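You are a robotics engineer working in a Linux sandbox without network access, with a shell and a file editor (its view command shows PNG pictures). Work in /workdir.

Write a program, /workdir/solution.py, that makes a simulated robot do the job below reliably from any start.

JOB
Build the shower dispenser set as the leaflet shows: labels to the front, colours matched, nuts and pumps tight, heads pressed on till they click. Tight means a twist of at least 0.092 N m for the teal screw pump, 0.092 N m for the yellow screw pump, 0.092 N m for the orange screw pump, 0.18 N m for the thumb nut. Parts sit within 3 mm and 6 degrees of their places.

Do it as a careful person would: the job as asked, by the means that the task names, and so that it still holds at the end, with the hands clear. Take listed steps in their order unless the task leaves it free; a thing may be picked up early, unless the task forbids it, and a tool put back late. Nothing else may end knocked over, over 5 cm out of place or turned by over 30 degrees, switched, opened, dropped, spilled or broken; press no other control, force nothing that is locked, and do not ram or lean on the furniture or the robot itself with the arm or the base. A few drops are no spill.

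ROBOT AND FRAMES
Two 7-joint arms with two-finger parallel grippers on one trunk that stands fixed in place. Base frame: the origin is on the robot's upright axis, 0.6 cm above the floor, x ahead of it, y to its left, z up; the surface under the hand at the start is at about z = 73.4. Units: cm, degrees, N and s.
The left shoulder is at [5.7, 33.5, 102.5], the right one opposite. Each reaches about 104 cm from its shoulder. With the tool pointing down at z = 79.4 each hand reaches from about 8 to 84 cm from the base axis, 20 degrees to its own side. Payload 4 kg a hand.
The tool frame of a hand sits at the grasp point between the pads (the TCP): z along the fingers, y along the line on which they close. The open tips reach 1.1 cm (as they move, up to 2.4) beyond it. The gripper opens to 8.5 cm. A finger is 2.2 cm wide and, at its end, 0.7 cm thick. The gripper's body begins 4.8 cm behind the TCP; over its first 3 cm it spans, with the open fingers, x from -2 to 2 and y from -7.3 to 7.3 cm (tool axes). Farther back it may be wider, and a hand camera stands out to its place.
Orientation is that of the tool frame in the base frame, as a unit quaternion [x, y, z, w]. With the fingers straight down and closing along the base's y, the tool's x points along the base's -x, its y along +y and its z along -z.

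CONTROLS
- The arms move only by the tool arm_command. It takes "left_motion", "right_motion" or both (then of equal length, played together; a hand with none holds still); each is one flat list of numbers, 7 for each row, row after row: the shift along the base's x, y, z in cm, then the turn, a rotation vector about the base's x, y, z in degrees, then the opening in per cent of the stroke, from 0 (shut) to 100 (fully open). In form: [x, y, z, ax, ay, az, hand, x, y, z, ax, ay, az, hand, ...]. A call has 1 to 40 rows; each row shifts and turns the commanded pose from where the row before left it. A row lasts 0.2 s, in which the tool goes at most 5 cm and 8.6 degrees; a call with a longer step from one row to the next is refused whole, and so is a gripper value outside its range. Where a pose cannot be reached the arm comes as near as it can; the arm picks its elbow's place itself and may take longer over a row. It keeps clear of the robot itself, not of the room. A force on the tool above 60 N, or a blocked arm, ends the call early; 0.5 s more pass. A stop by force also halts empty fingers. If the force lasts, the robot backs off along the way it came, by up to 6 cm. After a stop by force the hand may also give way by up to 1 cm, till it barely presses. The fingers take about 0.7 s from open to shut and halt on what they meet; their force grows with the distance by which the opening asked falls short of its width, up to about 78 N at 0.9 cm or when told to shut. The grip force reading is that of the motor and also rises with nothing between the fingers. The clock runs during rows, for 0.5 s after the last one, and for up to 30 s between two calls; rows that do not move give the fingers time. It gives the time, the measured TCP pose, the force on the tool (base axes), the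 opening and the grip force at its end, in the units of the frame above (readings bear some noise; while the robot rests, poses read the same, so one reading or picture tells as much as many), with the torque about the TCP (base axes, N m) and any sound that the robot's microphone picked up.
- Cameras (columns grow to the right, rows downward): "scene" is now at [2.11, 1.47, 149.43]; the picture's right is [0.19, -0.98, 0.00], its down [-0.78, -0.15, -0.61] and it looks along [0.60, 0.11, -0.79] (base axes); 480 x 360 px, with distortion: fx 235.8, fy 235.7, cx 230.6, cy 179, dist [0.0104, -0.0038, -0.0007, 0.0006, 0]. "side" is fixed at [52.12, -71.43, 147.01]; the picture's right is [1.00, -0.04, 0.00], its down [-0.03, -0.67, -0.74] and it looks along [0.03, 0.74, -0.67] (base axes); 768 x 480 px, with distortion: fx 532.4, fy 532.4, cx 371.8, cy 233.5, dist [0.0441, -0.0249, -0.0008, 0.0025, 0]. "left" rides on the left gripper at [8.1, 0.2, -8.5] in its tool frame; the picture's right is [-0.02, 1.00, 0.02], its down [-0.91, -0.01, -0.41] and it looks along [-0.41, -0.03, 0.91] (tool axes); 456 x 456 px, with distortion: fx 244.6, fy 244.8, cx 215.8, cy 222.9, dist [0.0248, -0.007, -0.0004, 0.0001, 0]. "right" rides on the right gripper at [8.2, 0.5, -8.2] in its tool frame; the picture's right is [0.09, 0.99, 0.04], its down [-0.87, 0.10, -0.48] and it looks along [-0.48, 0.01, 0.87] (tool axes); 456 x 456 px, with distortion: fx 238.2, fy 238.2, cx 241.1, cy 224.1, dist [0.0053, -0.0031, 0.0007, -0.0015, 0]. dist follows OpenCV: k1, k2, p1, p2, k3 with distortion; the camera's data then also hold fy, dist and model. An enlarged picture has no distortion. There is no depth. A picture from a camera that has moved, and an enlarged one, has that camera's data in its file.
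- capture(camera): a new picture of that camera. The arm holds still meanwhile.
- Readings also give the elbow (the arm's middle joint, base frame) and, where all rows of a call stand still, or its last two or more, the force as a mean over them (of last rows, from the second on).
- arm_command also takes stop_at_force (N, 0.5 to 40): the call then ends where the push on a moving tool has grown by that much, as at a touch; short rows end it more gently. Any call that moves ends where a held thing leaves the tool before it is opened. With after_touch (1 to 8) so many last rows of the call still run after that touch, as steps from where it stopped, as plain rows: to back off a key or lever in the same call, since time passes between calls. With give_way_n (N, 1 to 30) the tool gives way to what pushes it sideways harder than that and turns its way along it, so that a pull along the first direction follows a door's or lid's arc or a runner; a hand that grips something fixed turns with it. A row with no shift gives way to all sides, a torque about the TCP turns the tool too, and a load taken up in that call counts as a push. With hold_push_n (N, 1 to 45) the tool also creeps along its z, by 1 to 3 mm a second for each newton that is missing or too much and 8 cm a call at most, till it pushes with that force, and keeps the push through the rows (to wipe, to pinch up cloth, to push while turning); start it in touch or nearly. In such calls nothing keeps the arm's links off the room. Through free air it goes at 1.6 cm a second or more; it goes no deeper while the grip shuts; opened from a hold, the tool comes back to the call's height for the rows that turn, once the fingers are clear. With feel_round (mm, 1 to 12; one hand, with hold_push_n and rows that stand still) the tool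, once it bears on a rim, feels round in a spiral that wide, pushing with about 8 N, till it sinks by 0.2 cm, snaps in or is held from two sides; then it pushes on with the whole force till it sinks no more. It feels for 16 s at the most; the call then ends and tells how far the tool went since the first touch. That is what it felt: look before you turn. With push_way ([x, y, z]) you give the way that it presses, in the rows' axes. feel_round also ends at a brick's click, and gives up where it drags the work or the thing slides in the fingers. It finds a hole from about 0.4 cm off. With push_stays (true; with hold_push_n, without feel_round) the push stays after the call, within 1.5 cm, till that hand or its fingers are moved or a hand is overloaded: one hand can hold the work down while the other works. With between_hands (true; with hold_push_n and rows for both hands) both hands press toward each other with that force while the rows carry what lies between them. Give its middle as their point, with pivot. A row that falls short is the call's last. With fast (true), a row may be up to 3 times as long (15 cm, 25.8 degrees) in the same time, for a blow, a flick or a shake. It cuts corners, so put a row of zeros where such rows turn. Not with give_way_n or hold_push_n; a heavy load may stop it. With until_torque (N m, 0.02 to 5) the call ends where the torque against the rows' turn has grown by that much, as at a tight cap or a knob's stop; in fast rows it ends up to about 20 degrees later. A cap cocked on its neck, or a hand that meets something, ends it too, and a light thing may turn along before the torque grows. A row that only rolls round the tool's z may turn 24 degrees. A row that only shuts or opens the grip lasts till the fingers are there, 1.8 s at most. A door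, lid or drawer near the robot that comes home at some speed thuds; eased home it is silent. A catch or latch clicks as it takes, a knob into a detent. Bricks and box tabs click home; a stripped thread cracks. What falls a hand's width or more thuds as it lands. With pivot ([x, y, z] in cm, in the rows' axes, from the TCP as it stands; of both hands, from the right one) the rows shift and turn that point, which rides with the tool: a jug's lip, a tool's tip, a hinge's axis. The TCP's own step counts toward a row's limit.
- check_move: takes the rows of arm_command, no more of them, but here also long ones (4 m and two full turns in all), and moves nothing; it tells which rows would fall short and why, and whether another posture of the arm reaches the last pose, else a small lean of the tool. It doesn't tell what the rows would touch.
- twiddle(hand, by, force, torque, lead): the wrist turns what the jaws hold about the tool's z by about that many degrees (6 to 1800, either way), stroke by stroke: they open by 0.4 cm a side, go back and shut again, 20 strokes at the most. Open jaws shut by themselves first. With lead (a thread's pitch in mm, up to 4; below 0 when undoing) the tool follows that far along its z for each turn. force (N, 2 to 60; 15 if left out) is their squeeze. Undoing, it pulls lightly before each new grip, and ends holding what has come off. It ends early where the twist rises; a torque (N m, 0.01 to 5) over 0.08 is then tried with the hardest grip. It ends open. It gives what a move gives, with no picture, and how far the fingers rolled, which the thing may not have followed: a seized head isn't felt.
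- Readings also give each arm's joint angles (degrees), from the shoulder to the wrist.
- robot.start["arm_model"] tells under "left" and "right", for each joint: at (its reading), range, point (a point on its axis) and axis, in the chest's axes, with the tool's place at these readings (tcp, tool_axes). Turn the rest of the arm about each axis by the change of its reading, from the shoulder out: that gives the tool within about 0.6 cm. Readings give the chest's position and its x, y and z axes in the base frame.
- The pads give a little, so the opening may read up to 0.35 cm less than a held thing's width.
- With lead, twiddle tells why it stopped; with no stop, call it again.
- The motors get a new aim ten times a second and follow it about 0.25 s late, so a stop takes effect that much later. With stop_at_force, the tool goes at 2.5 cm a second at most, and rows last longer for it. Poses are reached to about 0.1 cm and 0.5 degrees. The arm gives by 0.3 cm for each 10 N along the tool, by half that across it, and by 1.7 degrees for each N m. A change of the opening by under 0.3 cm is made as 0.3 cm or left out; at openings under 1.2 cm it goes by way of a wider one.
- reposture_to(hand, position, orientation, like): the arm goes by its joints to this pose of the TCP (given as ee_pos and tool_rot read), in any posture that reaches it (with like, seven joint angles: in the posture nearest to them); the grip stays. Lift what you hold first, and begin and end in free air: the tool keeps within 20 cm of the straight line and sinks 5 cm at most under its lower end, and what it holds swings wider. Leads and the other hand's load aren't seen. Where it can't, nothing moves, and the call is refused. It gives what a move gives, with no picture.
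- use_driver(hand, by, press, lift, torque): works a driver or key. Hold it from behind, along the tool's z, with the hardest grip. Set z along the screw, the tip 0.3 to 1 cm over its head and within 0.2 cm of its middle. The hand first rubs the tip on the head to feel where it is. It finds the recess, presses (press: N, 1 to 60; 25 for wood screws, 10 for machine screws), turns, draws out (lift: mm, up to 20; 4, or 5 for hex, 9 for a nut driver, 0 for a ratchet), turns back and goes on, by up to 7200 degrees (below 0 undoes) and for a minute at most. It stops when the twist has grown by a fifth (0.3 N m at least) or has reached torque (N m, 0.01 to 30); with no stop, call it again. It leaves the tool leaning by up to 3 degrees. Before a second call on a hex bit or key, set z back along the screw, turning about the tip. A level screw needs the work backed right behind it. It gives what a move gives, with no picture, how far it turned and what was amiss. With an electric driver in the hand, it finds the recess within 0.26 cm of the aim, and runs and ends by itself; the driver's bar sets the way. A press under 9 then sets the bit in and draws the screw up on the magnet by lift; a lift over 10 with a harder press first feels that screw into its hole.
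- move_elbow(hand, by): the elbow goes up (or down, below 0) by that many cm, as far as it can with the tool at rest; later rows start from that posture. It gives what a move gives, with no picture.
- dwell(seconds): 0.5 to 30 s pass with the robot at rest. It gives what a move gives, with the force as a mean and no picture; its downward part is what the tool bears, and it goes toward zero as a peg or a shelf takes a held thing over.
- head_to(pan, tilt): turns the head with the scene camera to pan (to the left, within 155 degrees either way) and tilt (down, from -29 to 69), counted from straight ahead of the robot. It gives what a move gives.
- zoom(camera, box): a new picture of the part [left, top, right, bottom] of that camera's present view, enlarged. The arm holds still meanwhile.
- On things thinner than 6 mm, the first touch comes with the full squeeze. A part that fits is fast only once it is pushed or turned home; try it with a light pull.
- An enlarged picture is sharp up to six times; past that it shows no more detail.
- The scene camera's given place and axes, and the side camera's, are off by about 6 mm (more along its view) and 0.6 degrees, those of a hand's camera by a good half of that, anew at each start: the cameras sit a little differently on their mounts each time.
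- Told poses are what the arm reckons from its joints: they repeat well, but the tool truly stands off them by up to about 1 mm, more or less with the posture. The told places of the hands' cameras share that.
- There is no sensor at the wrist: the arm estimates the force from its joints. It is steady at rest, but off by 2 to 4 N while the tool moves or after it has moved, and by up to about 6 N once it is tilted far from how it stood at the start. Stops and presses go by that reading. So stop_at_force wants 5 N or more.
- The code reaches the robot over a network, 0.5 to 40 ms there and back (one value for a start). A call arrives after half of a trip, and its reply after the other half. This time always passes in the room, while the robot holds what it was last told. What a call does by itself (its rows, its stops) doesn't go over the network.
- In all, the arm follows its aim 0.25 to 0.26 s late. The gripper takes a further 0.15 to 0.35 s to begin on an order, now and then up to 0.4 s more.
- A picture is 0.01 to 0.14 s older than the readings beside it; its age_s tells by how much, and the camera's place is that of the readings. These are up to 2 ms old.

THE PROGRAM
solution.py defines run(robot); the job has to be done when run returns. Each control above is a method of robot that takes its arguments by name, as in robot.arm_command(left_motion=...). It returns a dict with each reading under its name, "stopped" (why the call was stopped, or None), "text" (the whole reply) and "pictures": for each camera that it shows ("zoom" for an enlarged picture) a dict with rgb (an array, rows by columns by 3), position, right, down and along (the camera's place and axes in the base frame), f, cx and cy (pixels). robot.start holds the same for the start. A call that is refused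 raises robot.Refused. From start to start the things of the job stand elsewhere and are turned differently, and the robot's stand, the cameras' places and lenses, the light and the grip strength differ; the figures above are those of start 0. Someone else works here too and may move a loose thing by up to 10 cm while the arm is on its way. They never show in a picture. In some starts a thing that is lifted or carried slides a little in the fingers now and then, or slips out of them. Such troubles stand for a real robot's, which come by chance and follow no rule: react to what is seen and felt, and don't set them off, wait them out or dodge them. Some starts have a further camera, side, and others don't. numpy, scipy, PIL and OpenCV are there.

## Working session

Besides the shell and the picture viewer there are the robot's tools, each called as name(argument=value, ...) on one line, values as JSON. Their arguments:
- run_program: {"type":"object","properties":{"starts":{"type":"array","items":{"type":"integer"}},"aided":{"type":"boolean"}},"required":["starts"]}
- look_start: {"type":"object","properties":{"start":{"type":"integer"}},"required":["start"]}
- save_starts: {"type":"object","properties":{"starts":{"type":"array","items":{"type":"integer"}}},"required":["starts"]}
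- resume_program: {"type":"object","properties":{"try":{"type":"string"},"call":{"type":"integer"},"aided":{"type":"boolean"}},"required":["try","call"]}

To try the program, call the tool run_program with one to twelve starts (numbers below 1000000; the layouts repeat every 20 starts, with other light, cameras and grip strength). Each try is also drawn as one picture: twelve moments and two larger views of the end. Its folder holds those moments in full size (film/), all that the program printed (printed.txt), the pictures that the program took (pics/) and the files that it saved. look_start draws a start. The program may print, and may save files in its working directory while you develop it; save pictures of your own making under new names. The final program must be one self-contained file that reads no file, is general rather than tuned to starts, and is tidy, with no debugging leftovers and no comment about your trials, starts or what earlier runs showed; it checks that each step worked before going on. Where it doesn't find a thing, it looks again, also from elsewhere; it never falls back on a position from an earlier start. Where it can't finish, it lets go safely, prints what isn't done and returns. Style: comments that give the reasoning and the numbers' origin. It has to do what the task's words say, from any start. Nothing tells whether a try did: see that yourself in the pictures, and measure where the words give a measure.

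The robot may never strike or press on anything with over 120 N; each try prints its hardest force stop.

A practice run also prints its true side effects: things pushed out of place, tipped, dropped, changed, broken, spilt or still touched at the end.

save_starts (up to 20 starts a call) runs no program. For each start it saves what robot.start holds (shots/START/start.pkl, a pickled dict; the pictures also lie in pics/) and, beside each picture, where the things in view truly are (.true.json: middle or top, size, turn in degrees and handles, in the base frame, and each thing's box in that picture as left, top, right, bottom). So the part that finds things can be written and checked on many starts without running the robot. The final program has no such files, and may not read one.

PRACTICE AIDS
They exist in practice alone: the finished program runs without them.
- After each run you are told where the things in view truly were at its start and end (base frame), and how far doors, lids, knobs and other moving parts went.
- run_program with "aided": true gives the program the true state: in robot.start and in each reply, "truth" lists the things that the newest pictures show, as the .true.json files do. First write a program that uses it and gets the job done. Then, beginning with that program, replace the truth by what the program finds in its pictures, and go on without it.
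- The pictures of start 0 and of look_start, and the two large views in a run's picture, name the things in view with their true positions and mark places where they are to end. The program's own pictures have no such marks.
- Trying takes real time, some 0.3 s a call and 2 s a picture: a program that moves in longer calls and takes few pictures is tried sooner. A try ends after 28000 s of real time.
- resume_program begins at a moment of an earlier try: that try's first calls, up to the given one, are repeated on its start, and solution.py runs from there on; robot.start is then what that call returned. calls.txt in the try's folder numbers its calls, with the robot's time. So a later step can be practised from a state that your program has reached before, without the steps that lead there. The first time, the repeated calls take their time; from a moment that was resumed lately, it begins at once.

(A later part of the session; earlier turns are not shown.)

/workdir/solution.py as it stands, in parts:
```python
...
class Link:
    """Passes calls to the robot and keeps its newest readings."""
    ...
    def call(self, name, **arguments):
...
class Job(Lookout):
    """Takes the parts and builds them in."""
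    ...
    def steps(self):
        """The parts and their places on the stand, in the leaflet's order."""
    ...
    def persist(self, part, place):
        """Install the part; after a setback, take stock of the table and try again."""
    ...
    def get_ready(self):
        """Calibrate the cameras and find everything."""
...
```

View /workdir/runs/036_start210/film.png

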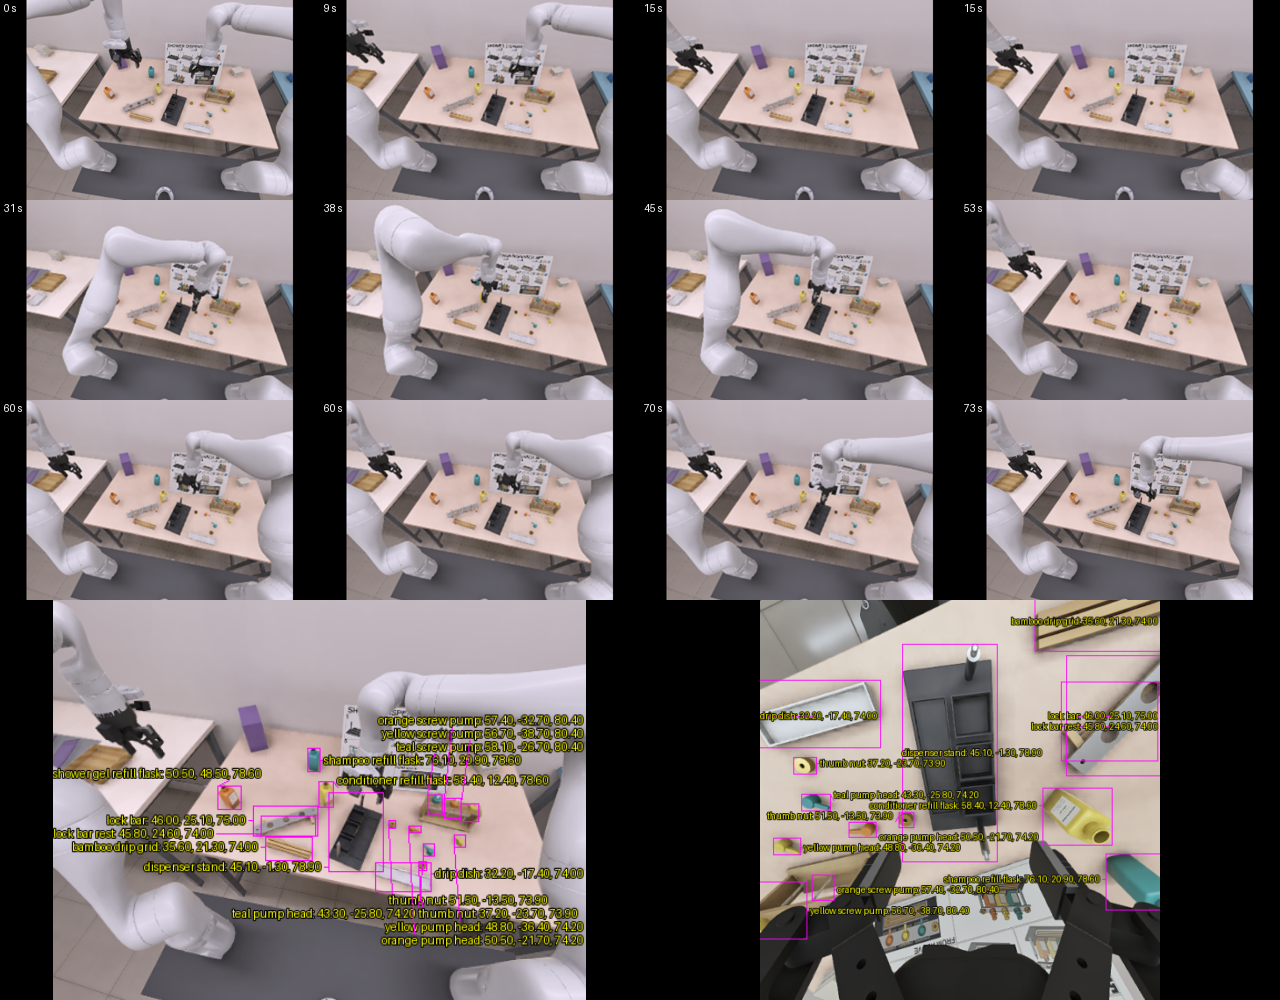

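```bash
cd /workdir; for s in 200 201 202 203 204 205 206 207 208 209 210 211; do echo $s $(stat -c '%y' runs/036_start$s/solution.py | cut -c12-19) $(stat -c '%y' runs/036_start$s/pics/002_zoom.png | cut -c12-19) $(stat -c '%y' runs/036_start$s/calls.txt | cut -c12-19) $(wc -l < runs/036_start$s/calls.txt) $(tail -1 runs/036_start$s/calls.txt); done; dmesg 2>/dev/null | tail -20; cat /sys/fs/cgroup/memory.events /sys/fs/cgroup/memory.peak /sys/fs/cgroup/memory.max 2>/dev/null; df -h /workdir /tmp; du -sh runs; cat dev/log.py | head -150
```

```text
200 16:53:25 00:00:00 00:00:00 1010 1010 1608.5 s arm_command
201 16:52:38 00:00:00 00:00:00 926 926 1473.9 s arm_command
202 16:53:18 00:00:00 00:00:00 1013 1013 1608.3 s arm_command
203 16:54:01 00:00:00 00:00:00 1046 1046 1717.6 s arm_command
204 16:53:55 00:00:00 00:00:00 1000 1000 1573.5 s arm_command
205 16:52:40 00:00:00 00:00:00 910 910 1507.4 s arm_command
206 16:54:01 00:00:00 00:00:00 969 969 1517.6 s arm_command
207 16:52:39 00:00:00 00:00:00 1386 1386 2039.7 s arm_command
208 16:53:19 00:00:00 00:00:00 929 929 1536.1 s arm_command
209 16:53:56 00:00:00 00:00:00 992 992 1571.0 s arm_command
210 16:52:40 00:00:00 00:00:00 42 42 73.4 s zoom
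211 16:53:18 00:00:00 00:00:00 40 40 74.8 s zoom
Filesystem      Size  Used Avail Use% Mounted on
/dev/vda        252G  9.5G   72G  12% /
/dev/vda        252G  9.5G   72G  12% /
8.0G	runs

np.set_printoptions(precision=2,suppress=True,linewidth=200)
import sys, traceback
_align=align; _N=[0]; _CALLS=[0]
def _draw(v,*bs):
    k=2 if v.rgb.shape[1]<700 else 1
    im=cv2.resize((255*(v.rgb/255.)**0.75).astype(np.uint8),None,fx=k,fy=k,interpolation=cv2.INTER_CUBIC)
    for b in bs:
        if b is None: continue
        _,pix,_,w=b.trace(v)
        for p in pix[w>0]: cv2.circle(im,tuple(int(x) for x in np.round(((p+.5)*k-.5)*16)),10*k,(255,0,0),-1,cv2.LINE_AA,4)
    return im
def align(body,views,doubt,pivot=None,paint=None):
    t=time.process_time(); b,q=_align(body,views,doubt,pivot,paint)
    who=sys._getframe(1).f_code.co_name
    if views[0].tool is None or who=='rated': return b,q
    _N[0]+=1
    print('   fit%03d %s q=%.2f'%(_N[0],who,q),'d',step_between(body.pose,b.pose),'at',b.pose.p,'yaw %.1f size %.3f %.1fs'%(b.pose.yaw,b.size,time.process_time()-t))
    cv2.imwrite('fit%03d.jpg'%_N[0],np.hstack([_draw(v,b) for v in views[:4]])[...,::-1])
    return b,q
_adj=adjust_cameras
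def adjust_cameras(body,cams):
    b,c=_adj(body,cams); print('adjust z %.2f size %.4f'%(b.pose.p[2],b.size),[turn_of(x.R) for x in c]); return b,c
_call=Link.call
VERBOSE=[False]; QUIET=[False]
def _logged(self,name,**a):
    r=_call(self,name,**a); _CALLS[0]+=1
    if name not in('zoom','capture'):
        odd=[l for l in r['text'].split('\n') if not l.startswith(('t:','left_','right_','chest','head pan','left joints allow','right joints allow'))]
        side=a.get('hand') or ('left' if 'left_motion' in a else 'right')
        if (odd and not (QUIET[0] and 'torque' in odd[0] and len(odd)==1)) or VERBOSE[0]: print('   #%d t=%.0f %s'%(_CALLS[0],r.get('t',0),name),{k:v for k,v in a.items() if 'motion' not in k},side[0],r.get(side+'_ee_pos'),'F',r.get(side+'_contact_force'),'M',r.get(side+'_moment'),'w',r.get(side+'_grip_width'),r.get(side+'_gripper_force'),' | '.join(odd).replace("the force on the tool changed by as much as was asked; the commanded pose now lies on the row's line, as far along as the tool got",'force'))
    return r
Link.call=_logged
def spy(cls,name,after):
    f=getattr(cls,name)
    def g(self,*a,**k):
        r=f(self,*a,**k); after(self,r,*a); return r
    setattr(cls,name,g)
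def pp(p): return '%s yaw %.0f tilt %.0f'%(p.p,p.yaw,p.tilt)
_V={}
spy(Lookout,'overview',lambda s,r:(_V.update(over=r),pickle.dump(dumpv(r),open('lastover.pkl','wb'))))
def _survey(s,r):
    _N[0]+=1; v=_V['over']
    cv2.imwrite('fit%03d.jpg'%_N[0],_draw(v,*s.bench.bodies())[...,::-1]); pickle.dump(dumpv(v),open('over%03d.pkl'%_N[0],'wb'))
    print('survey fit%03d'%_N[0],s.order,'missing',[t.name for t in s.bench.things if t.body is None],'doubtful',[t.name for t in s.doubtful])
spy(Lookout,'survey',_survey)
_unw=Arm.unwind
def _u(s,h):
    a=s.reading('joint angles'); _unw(s,h); print('UNWIND',s.side,a,s.reading('joint angles'))
Arm.unwind=_u
spy(Lookout,'locate_lying',lambda s,r,t,views,fallen,*a:print('%s(%d) %.2f'%(t.name,fallen,best_of(r)[1]),end='; '))
spy(Lookout,'recognise',lambda s,r,*a:print('best %.2f'%r[1],end='; '))
spy(Lookout,'tell_colours',lambda s,r,views:_V.update(views=views))
def _inspect(s,r,part,region,seat,least):
    if not any(s.viewpoints(np.r_[region.mean(0)[:2],s.bench.table],[22])): return
    _N[0]+=1; cv2.imwrite('fit%03d.jpg'%_N[0],np.hstack([_draw(v,r) for v in _V['views']])[...,::-1])
    pickle.dump(([dumpv(v) for v in _V['views']],part.name,region,state(s)),open('insp%03d.pkl'%_N[0],'wb'))
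    print('inspect fit%03d'%_N[0],part.name,r and pp(r.pose))
spy(Lookout,'inspect',_inspect)
spy(Bench,'route',lambda s,r,arm,end:arm.load and print('   route',[tuple(int(x) for x in p.p-[0,0,s.table]) for p in [arm.pose]+r]))
spy(Lookout,'label_votes',lambda s,r,part,v:print('   votes',r,[round(float(f),2) for _,_,f in s.faces_shown(part.body,v.pose.p,v.shows)]))
spy(Bench,'plan_move',lambda s,g,part,goals,*a:print('plan',part.name,g.arm.side,'cost %.1f w %.1f lean %.0f'%(g.cost,g.width,180-g.tool.tilt),'' if g.goal in goals else 'RELAY','to',pp(g.goal)))
spy(Bench,'plan_screwing',lambda s,r,part,proud,a:print('screw',r[0].arm.side,r[1],'lean %.0f'%(180-r[0].tool.tilt),'proud %.2f'%proud,'brace %.0f/%.0f,%.0f'%(norm(r[2].way[2].p-r[0].tool.p),180-r[2].way[2].tilt,np.degrees(np.arcsin((r[2].way[1].p-r[2].way[2].p)[2]/0.7)))))
_th=Job.turn_home
def _turn_home(s,part,grasp,*a):
    arm=grasp.arm; sw,gr=arm.swivel,arm.grip; tot=[0]; p0=part.body(part.kind.holds[0].point); ax=grasp.tool.inv()(p0)
    def yaws():
        T=s.link.now.get('truth') or []
        return ''.join('<%.0f>'%t['yaw'] for t in T if 'stand' in t['name'] or (('nut' in t['name'] or 'screw' in t['name']) and norm(np.array(t['centre'][:2])-part.body.pose.p[:2])<1))
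    def swivel(axis,angle,*b,**k):
        r=sw(axis,angle,*b,**k); tot[0]-=r*(angle<0)
        if angle<0: print('%s%.0f'%('%.0f:'%-r if r<-18 else '',100*arm.twist),end=' ')
        return r
    def grip(w):
        t=arm.twist; r=gr(w)
        if w>grasp.width: print('| total %.0f e%.2f'%(tot[0],norm((arm.pose(ax)-p0)[:2])),end='')
        else: print(' tw' if w else ' H',end=' ')
        return r
    arm.swivel,arm.grip=swivel,grip; QUIET[0]=True
    try: _th(s,part,grasp,*a)
    finally: del arm.swivel,arm.grip; QUIET[0]=False
Job.turn_home=_turn_home
spy(Job,'nip_up',lambda s,r,*a:print(' NIP %.2f'%r))
spy(Job,'lower',lambda s,r,arm,k,seat:print('   lower',r,step_between(s.aim(arm,seat),arm.pose),arm.reading('contact_force')))
spy(Job,'press_on',lambda s,r,arm,seat:print('   press',r,step_between(s.aim(arm,seat),arm.pose),arm.reading('contact_force')))
spy(Job,'sits',lambda s,r,part,place,*a:a or print('check',part.name,r,pp(s.seat_pose(Pose(place)).inv()@part.body.pose)))
def state(job):
    b=job.bench; f=lambda x:None if x is None else (x.pose.p,x.pose.R,x.size)
    return dict(top=b.top,table=b.table,stand=f(b.stand),order=job.order,things={p.name:(f(p.body),p.fast) for p in b.things},doubtful=[t.name for t in job.doubtful],last=job.last_seen,
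      arms=[(a.correction.p,a.correction.R,a.told_mount.p,a.told_mount.R,a.opening,f(a.load),a.source and (a.source.p,a.source.R)) for a in job.arms],calls=_CALLS[0],
      now={k:v for k,v in job.link.now.items() if k!='pictures'})
def save(job,tag):
    pickle.dump(state(job),open(f'state_{tag}.pkl','wb'))
    print('== saved',tag,'call',_CALLS[0],'t',job.link.now['t'])
def restore(robot,path,d=None):
    import os
    d=d or pickle.load(open(path,'rb')); now=dict(robot.start)
    robot.start.update(pickle.load(open(os.path.dirname(path)+'/start.pkl','rb'))); job=Job(robot); job.link.now.update(d['now']); job.link.now.update({k:v for k,v in now.items() if k!='pictures'})
    g=lambda sh,x:None if x is None else Body(sh,Pose(x[0],x[1]),x[2])
    b=job.bench; b.table=d['table']; b.top=d['top']; job.order=d['order']; job.last_seen=d['last']; shape=STAND.shape
    for name,place in job.steps():
        if name not in d['things']: shape=shape.holding(job.things[name].kind.shape,np.array(place)); b.things.remove(job.things[name])
    b.stand=g(shape,d['stand']); job.doubtful={job.things[n] for n in d['doubtful']}
    d['things'].setdefault('rest',(None,0))
    for p in b.things: p.body=g(p.kind.shape,d['things'][p.name][0]); p.fast=bool(d['things'][p.name][1])
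    left=[job.things[n] for n,_ in job.steps() if n in d['things']]
    for a,x in zip(job.arms,d['arms']):
        a.correction=Pose(x[0],x[1]); a.told_mount=Pose(x[2],x[3]); a.opening=x[4]; a.load=None if x[5] is None else g(left[0].kind.shape,x[5]); a.source=x[6] and Pose(*x[6])
    _CALLS[0]=d['calls']
    return job
def quiet():
    sys.stdout=open('log.txt','w',buffering=1)
def say(*a):
    print(*a); print(*a,file=sys.__stderr__)
_inst=Job.install; _SB=[]
def _install(self,part,place):
    try: _inst(self,part,place)
    except Setback as e:
        _SB.append(f'{part.name}: {e}'); print('SETBACK',''.join(traceback.format_tb(e.__traceback__)[-3:]).replace('\n',' ')[:600])
        if isinstance(e,Slip): self.last_seen=e.place
        save(self,'sb%d'%len(_SB)); raise
    save(self,part.name.replace(' ','_'))
Job.install=_install
def finish(job,only=None):
    t0=time.time(); pickle.dump({k:v for k,v in job.link.robot.start.items()},open('start.pkl','wb'))
    try:
        if job.order is None: job.get_ready(); save(job,'ready')
        for name,place in job.steps():
            if job.things[name] in job.bench.things:
                job.persist(job.things[name],place)
                if name==only: break
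        for a in job.arms: job.park(a)
        say('DONE',_SB,'%.0fs'%(time.time()-t0))
    except Exception as e:
        print(traceback.format_exc()); say('FAILED',repr(e),_SB)
```

run_program(starts=[210,211])

```text
start 210: the program ran to its end; ended at 142 s after 69 calls; force stops 0; side effects: none; picture: runs/037_start210/film.png
truly, at the start (base frame, cm): dispenser stand middle [45.1, -1.3, 78.9], turned -15.0 degrees; shampoo refill flask middle [76.1, 20.9, 78.6], turned 175.0 degrees; conditioner refill flask middle [58.4, 12.4, 78.6], turned -48.0 degrees; shower gel refill flask middle [50.5, 48.5, 78.6], turned -16.0 degrees; lock bar middle [46.0, 25.1, 75.0], turned 123.0 degrees; drip dish middle [32.2, -17.4, 74.0], turned -97.0 degrees; bamboo drip grid middle [35.6, 21.3, 74.0], turned -98.0 degrees; thumb nut middle [51.5, -13.5, 73.9], turned -16.0 degrees; thumb nut middle [37.2, -23.7, 73.9], turned -90.0 degrees; teal screw pump middle [58.1, -26.7, 80.4], turned -34.0 degrees; yellow screw pump middle [56.7, -38.7, 80.4], turned -42.0 degrees; orange screw pump middle [57.4, -32.7, 80.4], turned 140.0 degrees; teal pump head middle [43.3, -25.8, 74.2], turned 138.0 degrees; yellow pump head middle [48.8, -36.4, 74.2], turned 131.0 degrees; orange pump head middle [50.5, -21.7, 74.2], turned -18.0 degrees; pump rack middle [57.4, -32.7, 78.1], turned -97.0 degrees
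truly, at the end (base frame, cm): dispenser stand middle [45.1, -1.3, 78.9], turned -15.0 degrees; shampoo refill flask middle [76.1, 20.9, 78.6], turned 175.0 degrees; conditioner refill flask middle [58.4, 12.4, 78.6], turned -48.0 degrees; shower gel refill flask middle [50.5, 48.5, 78.6], turned -16.0 degrees; lock bar middle [46.0, 25.1, 75.0], turned 123.0 degrees; drip dish middle [44.3, -4.0, 74.9], turned -15.0 degrees; bamboo drip grid middle [35.6, 21.3, 74.0], turned -98.0 degrees; thumb nut middle [51.5, -13.5, 73.9], turned -16.0 degrees; thumb nut middle [37.2, -23.7, 73.9], turned -90.0 degrees; teal screw pump middle [58.1, -26.7, 80.4], turned -34.0 degrees; yellow screw pump middle [56.7, -38.7, 80.4], turned -42.0 degrees; orange screw pump middle [57.4, -32.7, 80.4], turned 140.0 degrees; teal pump head middle [43.3, -25.8, 74.2], turned 138.0 degrees; yellow pump head middle [48.8, -36.4, 74.2], turned 131.0 degrees; orange pump head middle [50.5, -21.7, 74.2], turned -18.0 degrees; lock bar rest middle [45.8, 24.6, 74.0], turned -66.0 degrees
begin (88, 90) 2 /workdir/runs/037_start210 ['MemTotal:        4079324 kB', 'MemFree:         3508116 kB', 'MemAvailable:    3640060 kB']
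calibrate (129, 129)
calibrate (152, 153)
overview (223, 256)
measure_stand (399, 399)
take_stock (445, 447)
read_order (466, 466)
survey (299, 466)
dish (299, 466)

start 211: the program ran to its end; ended at 144 s after 66 calls; force stops 0; side effects: none; picture: runs/037_start211/film.png
truly, at the start (base frame, cm): dispenser stand middle [51.2, 12.6, 79.7], turned -93.0 degrees; shampoo refill flask middle [67.2, 40.9, 79.4], turned -30.0 degrees; conditioner refill flask middle [63.9, 17.7, 79.4], turned 118.0 degrees; shower gel refill flask middle [65.4, 29.7, 79.4], turned 81.0 degrees; lock bar middle [36.8, 30.3, 75.6], turned -94.0 degrees; drip dish middle [45.7, 43.0, 74.6], turned 92.0 degrees; bamboo drip grid middle [34.9, 14.2, 74.6], turned -9.0 degrees; thumb nut middle [33.3, -7.5, 74.5], turned -84.0 degrees; thumb nut middle [45.6, -25.3, 74.5], turned -116.0 degrees; teal screw pump middle [63.4, -7.4, 81.2], turned -21.0 degrees; yellow screw pump middle [63.9, -19.8, 81.2], turned -17.0 degrees; orange screw pump middle [63.7, -13.6, 81.2], turned 48.0 degrees; teal pump head middle [50.1, -14.3, 74.9], turned 66.0 degrees; yellow pump head middle [52.0, -5.2, 74.9], turned -105.0 degrees; orange pump head middle [41.3, -15.5, 74.9], turned -125.0 degrees; pump rack middle [63.7, -13.6, 78.9], turned -87.0 degrees
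truly, at the end (base frame, cm): dispenser stand middle [51.2, 12.6, 79.7], turned -93.0 degrees; shampoo refill flask middle [67.2, 40.9, 79.4], turned -30.0 degrees; conditioner refill flask middle [63.9, 17.7, 79.4], turned 118.0 degrees; shower gel refill flask middle [65.4, 29.7, 79.4], turned 81.0 degrees; lock bar middle [36.8, 30.3, 75.6], turned -94.0 degrees; drip dish middle [48.3, 12.9, 75.6], turned -93.0 degrees; bamboo drip grid middle [34.9, 14.2, 74.6], turned -9.0 degrees; thumb nut middle [33.3, -7.5, 74.5], turned -84.0 degrees; thumb nut middle [45.6, -25.3, 74.5], turned -116.0 degrees; teal screw pump middle [63.4, -7.4, 81.2], turned -21.0 degrees; yellow screw pump middle [63.9, -19.8, 81.2], turned -17.0 degrees; orange screw pump middle [63.7, -13.6, 81.2], turned 48.0 degrees; teal pump head middle [50.1, -14.3, 74.9], turned 66.0 degrees; yellow pump head middle [52.0, -5.2, 74.9], turned -105.0 degrees; orange pump head middle [41.3, -15.5, 74.9], turned -125.0 degrees; leaflet middle [78.6, 6.1, 86.7], turned -91.0 degrees
begin (88, 90) 2 /workdir/runs/037_start211 ['MemTotal:        4079324 kB', 'MemFree:         3450416 kB', 'MemAvailable:    3584016 kB']
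calibrate (129, 130)
calibrate (152, 153)
overview (212, 234)
measure_stand (401, 401)
take_stock (447, 448)
read_order (467, 467)
survey (291, 467)
dish (291, 467)
```

```bash
cd /workdir; cat > dev/rec.py <<'E'
import pickle
def run(robot):
    log=[]; call=Link.call
    def rec(self,name,**a):
        try: r=call(self,name,**a)
        except Setback: log.append((name,a,None)); raise
        log.append((name,a,r)); return r
    Link.call=rec
    job=Job(robot); job.get_ready()
    for name,place in job.steps()[:3]: job.persist(job.things[name],place)
    pickle.dump((dict(robot.start),log),open('rec.pkl','wb'))
E
cat src/*.py dev/rec.py > solution.py; python -c "import solution"; cat src/f_plan.py
```

```text
# ---------------------------------------------------------------- the parts and the bench

@dataclasses.dataclass
class Hold:
    """A way to grip a part, from any side round the line on which the fingers close."""
    point: tuple            # between the pads
    yaws: tuple             # of the tool; at 0 the fingers close along the part's y. None: they close along its z
    width: float
    depth: float = 0.6      # how far the finger tips go past the point, coming from the part's top
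    cost: float = 0.0       # costs rank the plans; 1 is about as bad as leaning the tool by 20 degrees


@dataclasses.dataclass(eq=False)
class Kind:
    """How a kind of thing lies about, and is taken and put in; lengths are in its own frame."""
    shape: Shape
    period: float           # degrees after which its outline is the same again; 0 if it is round
    lies: tuple = ()        # rotation vectors: the ways in which it can rest, other than upright
    perch: float = 0.0      # how high over the table its lowest point is, as it is laid out
    holds: tuple = ()
    makeshifts: tuple = ()  # further holds, only good for moving it about the table
    entry: float = 0.0      # how far it travels down after it first meets its seat
    lift: float = 2.0       # how far it has to go straight up when it is taken
    drop: float = 0.0       # how far above its seat it is let go
    lead: float = 0.0       # of its thread, which begins `drop` above the seat
    tight: float = 0.0      # the twist that the job asks for, N m

    def lift_at(self, pose):
        return 2.0 if upset(pose) else self.lift


ENDWISE, ANY_WAY = (0, 180), range(0, 360, 15)
# A flat part that lies on its face is raised on end, a little past upright, and tips onto its feet from there.
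FLIPS = ((0, 80, 0), (0, -80, 0), (0, 180, 0))

STAND = Kind(stand_shape(), 360)
RACK = Kind(rack_shape(), 180)
REST = Kind(rest_shape(), 180)
LEAFLET = Kind(leaflet_shape(), 360)
CARTON = Kind(carton_shape(), 360, ((0, 90, 0), (0, -90, 0), (-90, 0, 0)))
# The holds and entries follow from the shapes above.
# No finger fits between the dish and the pockets, so the dish is held by its front wall.
DISH = Kind(dish_shape(), 180, FLIPS, entry=0.4,
            holds=(*(Hold((0, y, 0.95), ENDWISE, 0.29, 0.43) for y in (-1.985, 1.985)),
                   *(Hold((x, 0, 0.7), ENDWISE, 4.24, 0.5, 2) for x in (-7, 7))))
# The grid ends nearly flush in the dish, whose walls guide it over the last few millimetres.
GRID = Kind(grid_shape(), 180, FLIPS, entry=1.0, drop=0.5,
            holds=tuple(Hold((x, 0, 1.05), ENDWISE, 3.44, 0.33, abs(x) / 2) for x in (0, -6.7, 6.7)))
# A flask is held by its body or, where its faces are turned awkwardly for the arm, by its neck.
FLASK = Kind(flask_shape(), 90, ((90, 0, 0), (180, 0, 0)), entry=2.6, lift=3.0,
             holds=(Hold((0, 0, 7.3), (0, 90, 180, 270), 4.4, 1.3), Hold((0, 0, 10.0), ANY_WAY, 2.33, 0.85, 1.5)),
             makeshifts=(Hold((0, 0, 3.5), (0, 90, 180, 270), 4.4, cost=2),))
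# The bar is held where the finger tips can pass between two flasks.
BAR = Kind(bar_shape(), 180, perch=REST_TOP, entry=1.9,
           holds=tuple(Hold((x, 0, 0.25), ENDWISE, 3.84, 0.5) for x in (-PITCH / 2, PITCH / 2)),
           makeshifts=tuple(Hold((x, 0, 0.25), ENDWISE, 3.84, 0.5, 2) for x in (-9, 0, 9)))
# The studs have an M6 thread, the flasks' necks one of 3 mm pitch.
NUT = Kind(nut_shape(), 0, ((90, 0, 0),), entry=1.05, drop=0.6, lead=0.1, tight=0.18,
           holds=(Hold((0, 0, 0.7), ANY_WAY, 2.38, 0.5),), makeshifts=(Hold((0, 0, 0.58), None, 1.16, cost=1),))
# A fallen pump rests on its collar and on the end of its tube, 8 degrees off the level.
PUMP = Kind(pump_shape(), 0, ((82, 0, 0),), RACK_TOP - TUBE, entry=TUBE + 1.3, lift=TUBE + 1.0, drop=0.75, lead=0.3,
            tight=0.092, holds=(Hold((0, 0, 0.9), ANY_WAY, 2.86, 0.65),),
            makeshifts=(Hold((0, 0, 2.9), ANY_WAY, 0.78, cost=2), Hold((0, 0, -1.3), ANY_WAY, 1.1, cost=2),
                        *(Hold((0, 0, z), ANY_WAY, 0.44, cost=-z) for z in (-4, -7))))
# A fallen head rests on the tip of its spout, which dips by 13 degrees; to be righted it is gripped from back to tip.
HEAD = Kind(head_shape(), 360, (*(turn_of(turn((13, 0, 0)) @ turn((0, y, 0))) for y in (90, -90)), (0, 180, 0)),
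            entry=0.9, holds=(Hold((0, 0, 1.0), (90, 270, 70, 110, 250, 290), 2.1, 0.75),),
            makeshifts=(Hold((0, -1.08, 1.3), (5, -5, 175, 185), 4.3, 1.05, 1),
                        Hold((0, -1.08, 1.3), (13, -13, 167, 193), 4.3, 1.05, 3),
                        Hold((0, 0, 0.92), None, 1.83, cost=1),
                        Hold((0, -2.6, 1.37), None, 0.49, cost=2), Hold((0, -2.6, 1.37), (90, 270), 0.66, cost=2)))

HEADROOM = 17.5         # cm over the table: the finished set, the tallest loose thing, is about 15 cm high
TIPS = 2.6              # the most that the finger tips hang below the TCP


@dataclasses.dataclass(eq=False)
class Thing:
    """One thing on the table."""
    name: str
    kind: Kind
    paint: str
    body: Body = None       # None while it is in a hand or lost
    fast: bool = False      # whether it has clicked or been screwed on
    tried: tuple = ()       # tool poses at which a hand has gone for it; a further try had better be a different one

    def repeats(self, tools):
        """How often each of these tool poses has been tried, to within 1.5 cm and 25 degrees."""
        return sum((norm(tools.p - tried.p) < 1.5) & (norm(norm(tools.R - tried.R)) < 0.6) for tried in self.tried)


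@dataclasses.dataclass
class Grasp:
    """Which arm grips a part at which tool pose, and where it is to take it."""
    arm: Arm
    tool: Pose
    width: float
    cost: float = 0.0
    goal: Pose = None
    spare: float = 0.0      # how much wider than the part the fingers are opened


@dataclasses.dataclass
class Brace:
    """How an arm keeps the stand from turning."""
    arm: Arm
    way: list               # tool poses: clear of the stand, beside the bar, against it
    cost: float


def upset(pose):
    """0 for a thing that stands upright, 1 on its side, 2 on its head."""
    return int(np.searchsorted([25, 135], pose.tilt))


def pinch_pose(point, yaw, lean, depth, width):
    """The tool pose that has the point between the pads and the lowest finger corner `depth` under it.

    The tool leans about its closing line; a pad's corners have a radius of 0.5 cm, 0.6 cm off its middle.
    """
    axes = tool_pose(point, yaw, -lean * heading(yaw + 90))
    fingers, sine, cosine = axes.R[:, 2], abs(np.sin(np.radians(lean))), np.cos(np.radians(lean))
    if cosine < 0.49:       # from the side or from below: only a fallen thing is taken so
        return axes.moved((0.7 - tip_reach(width)) * fingers)
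    beyond = (depth - 0.6 * sine - 0.5 * (1 - cosine)) / cosine
    return axes.moved((beyond - tip_reach(width)) * fingers + 0.6 * fingers * [1, 1, 0])


def lowest_tip(tool, width):
    across, closing, along = np.moveaxis(abs(tool.R[..., 2, :]), -1, 0)
    return tool.p[..., 2] - (tip_reach(width) - 0.5) * along - 0.6 * across - 0.5 - (width / 2 + 0.7) * closing


@functools.cache
def holds_of(kind, size, makeshifts):
    """All ways to grip a part: tool poses in its frame, widths and costs."""
    ways = [(Pose(size * np.array(hold.point), turn((0 if hold.yaws else 90, 0, 0)))
             @ pinch_pose((0, 0, 0), yaw, lean, size * hold.depth, size * hold.width), size * hold.width, hold.cost)
            for hold in kind.holds + kind.makeshifts * makeshifts for yaw in hold.yaws or ENDWISE
            for lean in np.arange(-180, 180, 7.5)]
    tools, widths, costs = zip(*ways)
    return stacked(tools), np.array(widths), np.array(costs)


def arm_balls(arm, tool, width):
    """Balls (rows of centre and radius) that cover the forearm and the hand, but for its finger tips.

    The forearm is 12 cm thick. It is taken as twice that at the elbow, whose place the arm picks itself.
    """
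    hand = hand_balls(round(width, 1))
    hand = hand[hand[:, 3] > 0.5]
    forearm = arm.shoulder + arm.wrist(tool) - np.outer(np.linspace(0, arm.lower, 6), arm.forearm(tool))
    return np.column_stack([np.vstack([tool(hand[:, :3]), forearm]), np.r_[hand[:, 3], np.linspace(6.5, 12.5, 6)]])


def gap_between(balls, others):
    return (cdist(balls[:, :3], others[:, :3]) - balls[:, 3:] - others[:, 3]).min()


def longest_run(flags):
    """The indices of the longest unbroken run of true flags."""
    runs, count = ndimage.label(flags)
    return max((np.flatnonzero(runs == 1 + k) for k in range(count)), key=len, default=[])


def strain(arm, tools, rise, most_askew=0.6):
    """A cost that grows as the tool leans or nears the arm's limits, here or `rise` higher; infinite beyond them."""
    lean, askew = 180 - tools.tilt, abs(tools.R[..., 2, 1])
    slack = np.minimum(arm.slack(tools), arm.slack(tools.raised(rise)))
    cost = (0.5 * (lean > 1) + lean / 20 + 8 * askew + np.maximum(0, 3 - slack) / 6
            + np.maximum(0, abs(arm.roll(tools) - 180) - 110) / 40)
    # Leaning further, the wrist would come down among the things on the table.
    possible = arm.can_reach(tools) & arm.can_reach(tools.raised(rise)) & (lean < 63) & (askew < most_askew)
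    return np.where(possible, cost, np.inf)


class Bench:
    """Where everything is believed to be, and what that leaves free for the arms."""

    def __init__(self, arms, things):
        self.arms, self.things = arms, things
        self.table = 74.0       # its height: about as stated, till the stand has been measured
        self.top = None         # an outline within which there surely is table
        self.stand = None       # with the solids of all that has been built into it

    def other(self, arm):
        return self.arms[arm is self.arms[0]]

    def bodies(self, but=None):
        known = [self.stand, *(thing.body for thing in self.things)]
        return [body for body in known if body is not None and body is not but]

    def room(self, points, but=None):
        """The distance from each point to the nearest thing."""
        return np.min([body.distance(points) for body in self.bodies(but)], 0)

    def feet(self, area, perch, step, but=None):
        """Places in the area where something may rest: this high over the table or, if None, on any level face."""
        spots = lattice(*(np.arange(low, high, step) for low, high in area), [self.table + (perch or 0)])
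        places = [spots]
        for body in self.bodies(but) if perch is None else ():
            local = body.local(spots)[:, :2]
            for low, high in body.shape.boxes * bool(body.pose.tilt < 5):
                face = spots[((low[:2] < local) & (local < high[:2])).all(1)] * [1, 1, 0] + body(high)[2] * UP
                places.append(face[body.distance(face + 0.5 * UP) > 0.3])
        return np.vstack(places)

    def in_sight(self, points, eye, but):
        return ~np.any([body.hides(points, eye, 0.3) for body in self.bodies(but)], 0)

    def clearance(self, tools, width, load=None, but=None):
        """For each tool pose, the least gap (5 cm at most) of the hand and its load to the things around."""
        balls = hand_balls(round(width, 1))
        if load is not None:
            edges = load.shape.samples[::8]
            balls = np.vstack([balls, np.column_stack([load(edges[:, :3]), abs(edges[:, 9])])])
        centres = np.array([tool(balls[:, :3]) for tool in tools])
        radii = np.broadcast_to(balls[:, 3], centres.shape[:2])
        # Only the finger tips and the load may come near the table.
        gaps = np.where(radii > 0.8, centres[..., 2] - radii - self.table, 5.0)
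        for body in self.bodies(but):
            corners = body.corners
            near = np.maximum(corners.min(0) - centres, centres - corners.max(0)).max(2) < radii + 5
            if near.any():
                gaps[near] = np.minimum(gaps[near], body.distance(centres[near]) - radii[near])
        return np.minimum(gaps.min(1), 5.0)

    def inside_top(self, points):
        """How far inside the known part of the table each point lies."""
        return np.array([cv2.pointPolygonTest(self.top, point[:2].tolist(), True) for point in points])

    def cruising(self, arm, pose, height=HEADROOM):
        """The pose raised till the fingers and their load are at least this high over the table."""
        hang = TIPS if arm.load is None else max(TIPS, pose.p[2] - pose(arm.load.corners)[:, 2].min())
        return arm.drawn_in(pose.at_height(max(pose.p[2], self.table + height + hang)))

    def ways(self, arm, end):
        """Lists of poses that take the arm up, across and down to the end pose; low and straight ways first."""
        # A load is carried no higher than it has to be, since a fall from low down does no harm:
        # over the flat parts, over the pockets, over the flasks, or else over everything.
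        heights = [4.5, 9.0, 14.3] * (arm.load is not None) + [HEADROOM + extra for extra in (0, 5, 10, 16)]
        bends = ((0.5, 9), (1, 10), (0.01, 11), (0.5, 18))      # at which share of the way, and how far aside
        detours = [(0, np.zeros(3))]
        detours += [(share, by * heading(angle)) for share, by in bends for angle in range(0, 360, 45)]
        for height, (share, aside) in sorted(itertools.product(heights, detours),
                                             key=lambda option: option[0] + 0.4 * norm(option[1][1])):
            way = [self.cruising(arm, arm.pose, height), self.cruising(arm, end, height), end]
            if share:
                across = list(arm.legs(way))[1]
                way.insert(1, across[int(share * (len(across) - 1))].moved(aside))
            yield [b for a, b in zip([arm.pose] + way, way) if norm(step_between(a, b)) > 0.01] or [end]

    def route(self, arm, end):
        """The first way to the end pose that keeps 2 cm from everything, or else the one nearest to that."""
        best, other = (-np.inf, None), self.other(arm)
        in_the_way = arm_balls(other, other.pose, other.width)
        for way in self.ways(arm, end):
            path = stacked([pose for leg in arm.legs(way, 2.0) for pose in leg])
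            room = arm.slack(path).min() + 0.6
            if arm.load is not None:        # if it slips, it is to fall on the table
                inside = self.inside_top(path.p)
                room = min(room, inside.min() + 2 - min(0, inside[0], inside[-1]))
            if room < best[0]:
                continue
            gaps = np.minimum(self.clearance(path, arm.width, arm.load),
                              [gap_between(arm_balls(arm, pose, arm.width), in_the_way) for pose in path])
            # Near its ends, a way can't have much more room than they have.
            near_ends = [gaps[k] - 0.1 - 0.25 * abs(gaps[k]) + norm(path.p - path.p[k]) / 8 for k in (0, -1)]
            room = min(room, (gaps - np.minimum(2.0, np.min(near_ends, 0))).min())
            if room > 0:
                return way
            if gaps.min() > min(0.1, gaps[0] - 0.1, gaps[-1] - 0.1):
                best = max(best, (room, way), key=lambda option: option[0])
        if best[1] is None:
            raise Setback(f"the {arm.side} arm has no free way")
        return best[1]

    def off_floor(self, tools, widths, body):
        """The tool poses, raised where the tips would scrape what the body lies on. The bar's rest is open."""
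        floor = self.table if body.shape is BAR.shape else max(self.table, body.foot)
        return tools.raised(np.maximum(0, floor + 0.12 - lowest_tip(tools, widths)))

    def cramping(self, tool, width, rise, but):
        """A cost for lack of room round a grasp and on the way up from it; infinite if there is none."""
        gaps = self.clearance([tool.raised(by) for by in (0, 1.3, 1.3 + rise / 2, 1.3 + rise)], width, but=but)
        # At the grasp itself the tips are always close over whatever the part rests on.
        return np.inf if gaps.min() < 0.02 else max(0, 1.5 - gaps[1:].min())

    def plan(self, part, pose, goals, seated):
        """The easiest grasp with which one arm can take the part from the pose to one of the goals, or None."""
        kind, body = part.kind, part.body
        entry, drop = (kind.entry, kind.drop) if seated else (2.0, 0.0)
        holds, widths, costs = holds_of(kind, body.size, not seated)
        tools = self.off_floor(pose @ holds, widths, body.at(pose))
        taking = np.array([strain(arm, tools, kind.lift_at(pose) + 1) for arm in self.arms])
        taking += costs + part.repeats(tools)
        usable = np.isfinite(taking).any(0)
        tools, widths, taking = tools[usable], widths[usable], taking[:, usable]
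        ends = stacked(goals)[None] @ (pose.inv() @ tools)[:, None]
        totals = taking[..., None] + np.array([strain(arm, ends, entry + 1.5) for arm in self.arms])
        totals += norm(stacked(goals).p - pose.p) / 40 * (not seated)

        @functools.cache
        def cramping_to_take(k):
            """The cost, and how much wider than the part the fingers can open: 1 cm a side, or barely enough."""
            balls = hand_balls(round(widths[k], 1))
            gaps = body.at(pose).distance(tools[k](balls[:, :3])) - balls[:, 3]
            if gaps[balls[:, 3] > 0.8].min() < 0.1 or gaps.min() < -0.3:     # the part itself is in the hand's way
                return np.inf, 0
            return min((2 * self.cramping(tools[k], widths[k] + spare, 7, body) + cost, spare)
                       for spare, cost in ((2.0, 0), (0.7, 4)))

        # Room is slow to work out, so that is done for the easiest grasps first, and only while one can still win.
        best = Grasp(None, None, 0, np.inf)
        for a, k, g in zip(*np.unravel_index(np.argsort(totals, None, "stable")[:3000], totals.shape)):
            if totals[a, k, g] >= best.cost - 0.1:
                break
            cost, spare = cramping_to_take(k)
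            cost += totals[a, k, g]
            if cost < best.cost - 0.1:
                cost += self.cramping(ends[k, g].raised(drop), widths[k] + 0.3, entry, body)
                if cost < best.cost:
                    best = Grasp(self.arms[a], tools[k], widths[k], cost, goals[g], spare)
        return best if best.arm else None

    def free_places(self, part, body, level):
        """Poses, upset to this level, in which the part could be set down: at roomy spots nearby, in easy reach."""
        spots = lattice(range(100), range(-60, 80), [self.table + 0.5])
        room = np.minimum(self.inside_top(spots) + 1, self.room(spots, body))

        def room_at(points):
            return sample(room.reshape(100, -1), points[:, 1::-1] + [60, 0]).min()

        above = Pose(spots + 20 * UP, np.broadcast_to(FINGERS_DOWN, (len(spots), 3, 3)))
        merit = np.minimum(room, 7) + np.clip(np.min([arm.slack(above) for arm in self.arms], 0), -20, 6) / 3
        merit = np.where(room < 2.5, -np.inf, merit - norm(spots - body.pose.p) / 25)
        lies = [lie for lie in map(turn, ((0, 0, 0), *part.kind.lies)) if upset(Pose(R=lie)) == level]
        places = []
        for _ in range(8):
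            spot = spots[merit.argmax()]
            merit[norm(spots - spot) < 8] = -np.inf
            for lie, yaw in itertools.product(lies, range(0, 360, 30)):
                there = body.at(Pose(R=turn(yaw * UP) @ lie))
                there = there.at(there.pose.moved(spot - there.corners.mean(0))).put_on(self.table)
                if room_at(there(there.shape.samples[:, :3])) > 1.5:
                    places.append(there.pose)
        if not places:
            raise Setback("there is no room to set it down")
        return places

    def plan_move(self, part, goals, seated):
        """The next move toward one of the goals: straight there or, if that is hard, to a free place first."""
        best = self.plan(part, part.body.pose, goals, seated)
        level = max(upset(part.body.pose), part.kind is PUMP)       # a pump cannot stand on the table
        if best is None or best.cost > 5 + 6 * level:       # to right a thing, the tool has to lean in any case
            for place in self.free_places(part, part.body, level):
                first = self.plan(part, part.body.pose, [place], False)
                if first and (best is None or first.cost + 3 < best.cost):
                    second = self.plan(part, place, goals, seated)
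                    first.cost += 3 + (second.cost if second else np.inf)
                    if first.cost < (best.cost if best else np.inf):
                        best = first
        if best is None:
            raise Setback("neither arm can take it there")
        return best

    def braces(self, arm, part):
        """Ways for the arm to keep the stand from turning with the part: a pad of the open hand at the bar's edge.

        It does not grip, so it can lean both along the bar and across it, out of the other arm's way.
        """
        stand = self.stand
        for x in (-POST_X, -PITCH / 2, PITCH / 2, POST_X):
            lever = x - stand.local(part.body.pose.p)[0]
            if abs(lever) <= 9:     # the two hands would be in each other's way
                continue
            # In this frame, on the bar's middle line, the bar would move along y.
            frame = Pose(stand((x, ROW_Y, BAR_SEAT + BAR_THICK / 2)), stand.pose.R @ turn(180 * (lever > 0) * UP))
            # A pad that leans out by much would lift the bar like a wedge.
            for along, over, yaw in itertools.product(range(-60, 61, 15), (-24, -12, 0, 15, 30, 45), ENDWISE):
                R = turn((over, 0, 0)) @ turn((0, along, 0)) @ turn(yaw * UP) @ FINGERS_DOWN
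                out = turn((over, 0, 0))[:, 1]
                edges = np.array([(0, 1.92, -0.25), (0, 1.92, 0.25), (0, 1.2, 1.41)])       # the bar's two, and a nut's
                pad = stand.size * (edges[1] + ((edges - edges[1]) @ out).max() * out) + 0.12 * out
                tool = frame @ Pose(pad - STROKE / 2 * out - (tip_reach(STROKE) - 0.9) * R[:, 2], R)
                cost = strain(arm, tool, 4, 0.75) - 6 * abs(out[2]) + 6 * part.repeats(tool)
                beside = tool.moved(0.7 * frame.R @ out)
                if np.isfinite(cost) and self.clearance([tool, *map(beside.backed, range(5))], STROKE).min() > 0:
                    yield Brace(arm, [beside.backed(4), beside, tool], cost / 4 + 10 / abs(lever))

    def plan_screwing(self, part, proud, at_hand):
        """For a part that has `proud` cm to go: the grasp that begins a stroke, the stroke's angle, and the brace.

        Long strokes with an upright tool are best, but the turning hand has to keep clear of the bracing arm.
        """
        body, hold = part.body, part.kind.holds[0]
        axis, width, best, least = body(hold.point) - proud * UP, body.size * hold.width, None, np.inf
        braces = {arm: sorted(self.braces(self.other(arm), part), key=lambda brace: brace.cost) for arm in self.arms}
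        rolls = range(310, 49, -10)     # the wrist's whole range, but for a margin
        for lean, arm in itertools.product((0, -4, -8, -12, -17, -23), self.arms):
            behind = bearing(axis - arm.shoulder)
            tools = stacked([pinch_pose(axis, behind + roll, lean, body.size * hold.depth, width) for roll in rolls])
            good = (self.clearance(tools, width + 1.0, but=body) > 0.1) & arm.can_reach(tools.raised(2))
            sweep = [arm_balls(arm, tool, width + 1.0) for tool in tools]
            for brace in braces[arm] * int(good.sum() > 4):
                cost = bool(lean) + abs(lean) / 10 + 0.5 * (arm is not at_hand) + brace.cost
                if cost + 30 / good.sum() >= least:
                    break
                helper = np.vstack([arm_balls(brace.arm, tool, STROKE)
                                    for tool in (brace.way[-1], brace.way[0].raised(4))])
                gaps = np.array([gap_between(balls, helper) for balls in sweep])
                for gap, risk in ((5, 0), (2, 1.5), (0, 5)):
                    free = longest_run(good & (gaps > gap))
                    if len(free) > 4:
                        first = tools[free[0]]
                        total = cost + risk + 30 / len(free) + max(0, 1 - arm.slack(first))
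                        if total < least:
                            best, least = (Grasp(arm, first.raised(proud), width), 10 * (len(free) - 1), brace), total
        if best is None:
            raise Setback("the arms have no room to turn it")
        return best
```

run_program(starts=[210,211])

```text
start 210: the program ran to its end; ended at 234 s after 130 calls; force stops 0; side effects: none; picture: runs/038_start210/film.png
truly, at the start (base frame, cm): dispenser stand middle [45.1, -1.3, 78.9], turned -15.0 degrees; shampoo refill flask middle [76.1, 20.9, 78.6], turned 175.0 degrees; conditioner refill flask middle [58.4, 12.4, 78.6], turned -48.0 degrees; shower gel refill flask middle [50.5, 48.5, 78.6], turned -16.0 degrees; lock bar middle [46.0, 25.1, 75.0], turned 123.0 degrees; drip dish middle [32.2, -17.4, 74.0], turned -97.0 degrees; bamboo drip grid middle [35.6, 21.3, 74.0], turned -98.0 degrees; thumb nut middle [51.5, -13.5, 73.9], turned -16.0 degrees; thumb nut middle [37.2, -23.7, 73.9], turned -90.0 degrees; teal screw pump middle [58.1, -26.7, 80.4], turned -34.0 degrees; yellow screw pump middle [56.7, -38.7, 80.4], turned -42.0 degrees; orange screw pump middle [57.4, -32.7, 80.4], turned 140.0 degrees; teal pump head middle [43.3, -25.8, 74.2], turned 138.0 degrees; yellow pump head middle [48.8, -36.4, 74.2], turned 131.0 degrees; orange pump head middle [50.5, -21.7, 74.2], turned -18.0 degrees; pump rack middle [57.4, -32.7, 78.1], turned -97.0 degrees
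truly, at the end (base frame, cm): dispenser stand middle [45.1, -1.2, 78.9], turned -15.0 degrees; shampoo refill flask middle [40.0, 3.0, 79.5], turned -15.0 degrees; conditioner refill flask middle [58.4, 12.4, 78.6], turned -48.0 degrees; shower gel refill flask middle [50.5, 48.5, 78.6], turned -16.0 degrees; lock bar middle [46.0, 25.1, 75.0], turned 123.0 degrees; drip dish middle [44.3, -4.0, 74.9], turned -15.0 degrees; bamboo drip grid middle [44.4, -3.9, 75.3], turned -15.0 degrees; thumb nut middle [51.5, -13.5, 73.9], turned -16.0 degrees; thumb nut middle [37.2, -23.7, 73.9], turned -90.0 degrees; teal screw pump middle [58.1, -26.7, 80.4], turned -34.0 degrees; yellow screw pump middle [56.7, -38.7, 80.4], turned -42.0 degrees; orange screw pump middle [57.4, -32.7, 80.4], turned 140.0 degrees; teal pump head middle [43.3, -25.8, 74.2], turned 138.0 degrees; yellow pump head middle [48.8, -36.4, 74.2], turned 131.0 degrees; orange pump head middle [50.5, -21.7, 74.2], turned -18.0 degrees; lock bar rest middle [45.8, 24.6, 74.0], turned -66.0 degrees

start 211: the program ran to its end; ended at 319 s after 154 calls; force stops 0; side effects: none; picture: runs/038_start211/film.png
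truly, at the start (base frame, cm): dispenser stand middle [51.2, 12.6, 79.7], turned -93.0 degrees; shampoo refill flask middle [67.2, 40.9, 79.4], turned -30.0 degrees; conditioner refill flask middle [63.9, 17.7, 79.4], turned 118.0 degrees; shower gel refill flask middle [65.4, 29.7, 79.4], turned 81.0 degrees; lock bar middle [36.8, 30.3, 75.6], turned -94.0 degrees; drip dish middle [45.7, 43.0, 74.6], turned 92.0 degrees; bamboo drip grid middle [34.9, 14.2, 74.6], turned -9.0 degrees; thumb nut middle [33.3, -7.5, 74.5], turned -84.0 degrees; thumb nut middle [45.6, -25.3, 74.5], turned -116.0 degrees; teal screw pump middle [63.4, -7.4, 81.2], turned -21.0 degrees; yellow screw pump middle [63.9, -19.8, 81.2], turned -17.0 degrees; orange screw pump middle [63.7, -13.6, 81.2], turned 48.0 degrees; teal pump head middle [50.1, -14.3, 74.9], turned 66.0 degrees; yellow pump head middle [52.0, -5.2, 74.9], turned -105.0 degrees; orange pump head middle [41.3, -15.5, 74.9], turned -125.0 degrees; pump rack middle [63.7, -13.6, 78.9], turned -87.0 degrees
truly, at the end (base frame, cm): dispenser stand middle [51.3, 12.6, 79.7], turned -93.0 degrees; shampoo refill flask middle [54.5, 18.6, 80.3], turned -94.0 degrees; conditioner refill flask middle [63.9, 17.7, 79.4], turned 118.0 degrees; shower gel refill flask middle [65.4, 29.7, 79.4], turned 81.0 degrees; lock bar middle [36.9, 30.4, 75.6], turned -95.0 degrees; drip dish middle [48.3, 12.9, 75.6], turned -93.0 degrees; bamboo drip grid middle [48.3, 12.9, 76.0], turned -93.0 degrees; thumb nut middle [33.3, -7.5, 74.5], turned -84.0 degrees; thumb nut middle [45.6, -25.3, 74.5], turned -116.0 degrees; teal screw pump middle [63.4, -7.4, 81.2], turned -21.0 degrees; yellow screw pump middle [63.9, -19.8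, 81.2], turned -17.0 degrees; orange screw pump middle [63.7, -13.6, 81.2], turned 48.0 degrees; teal pump head middle [50.1, -14.3, 74.9], turned 66.0 degrees; yellow pump head middle [52.0, -5.2, 74.9], turned -105.0 degrees; orange pump head middle [41.3, -15.5, 74.9], turned -125.0 degrees; lock bar rest middle [37.0, 30.2, 74.6], turned 97.0 degrees
drip dish: it is no longer where it was
```

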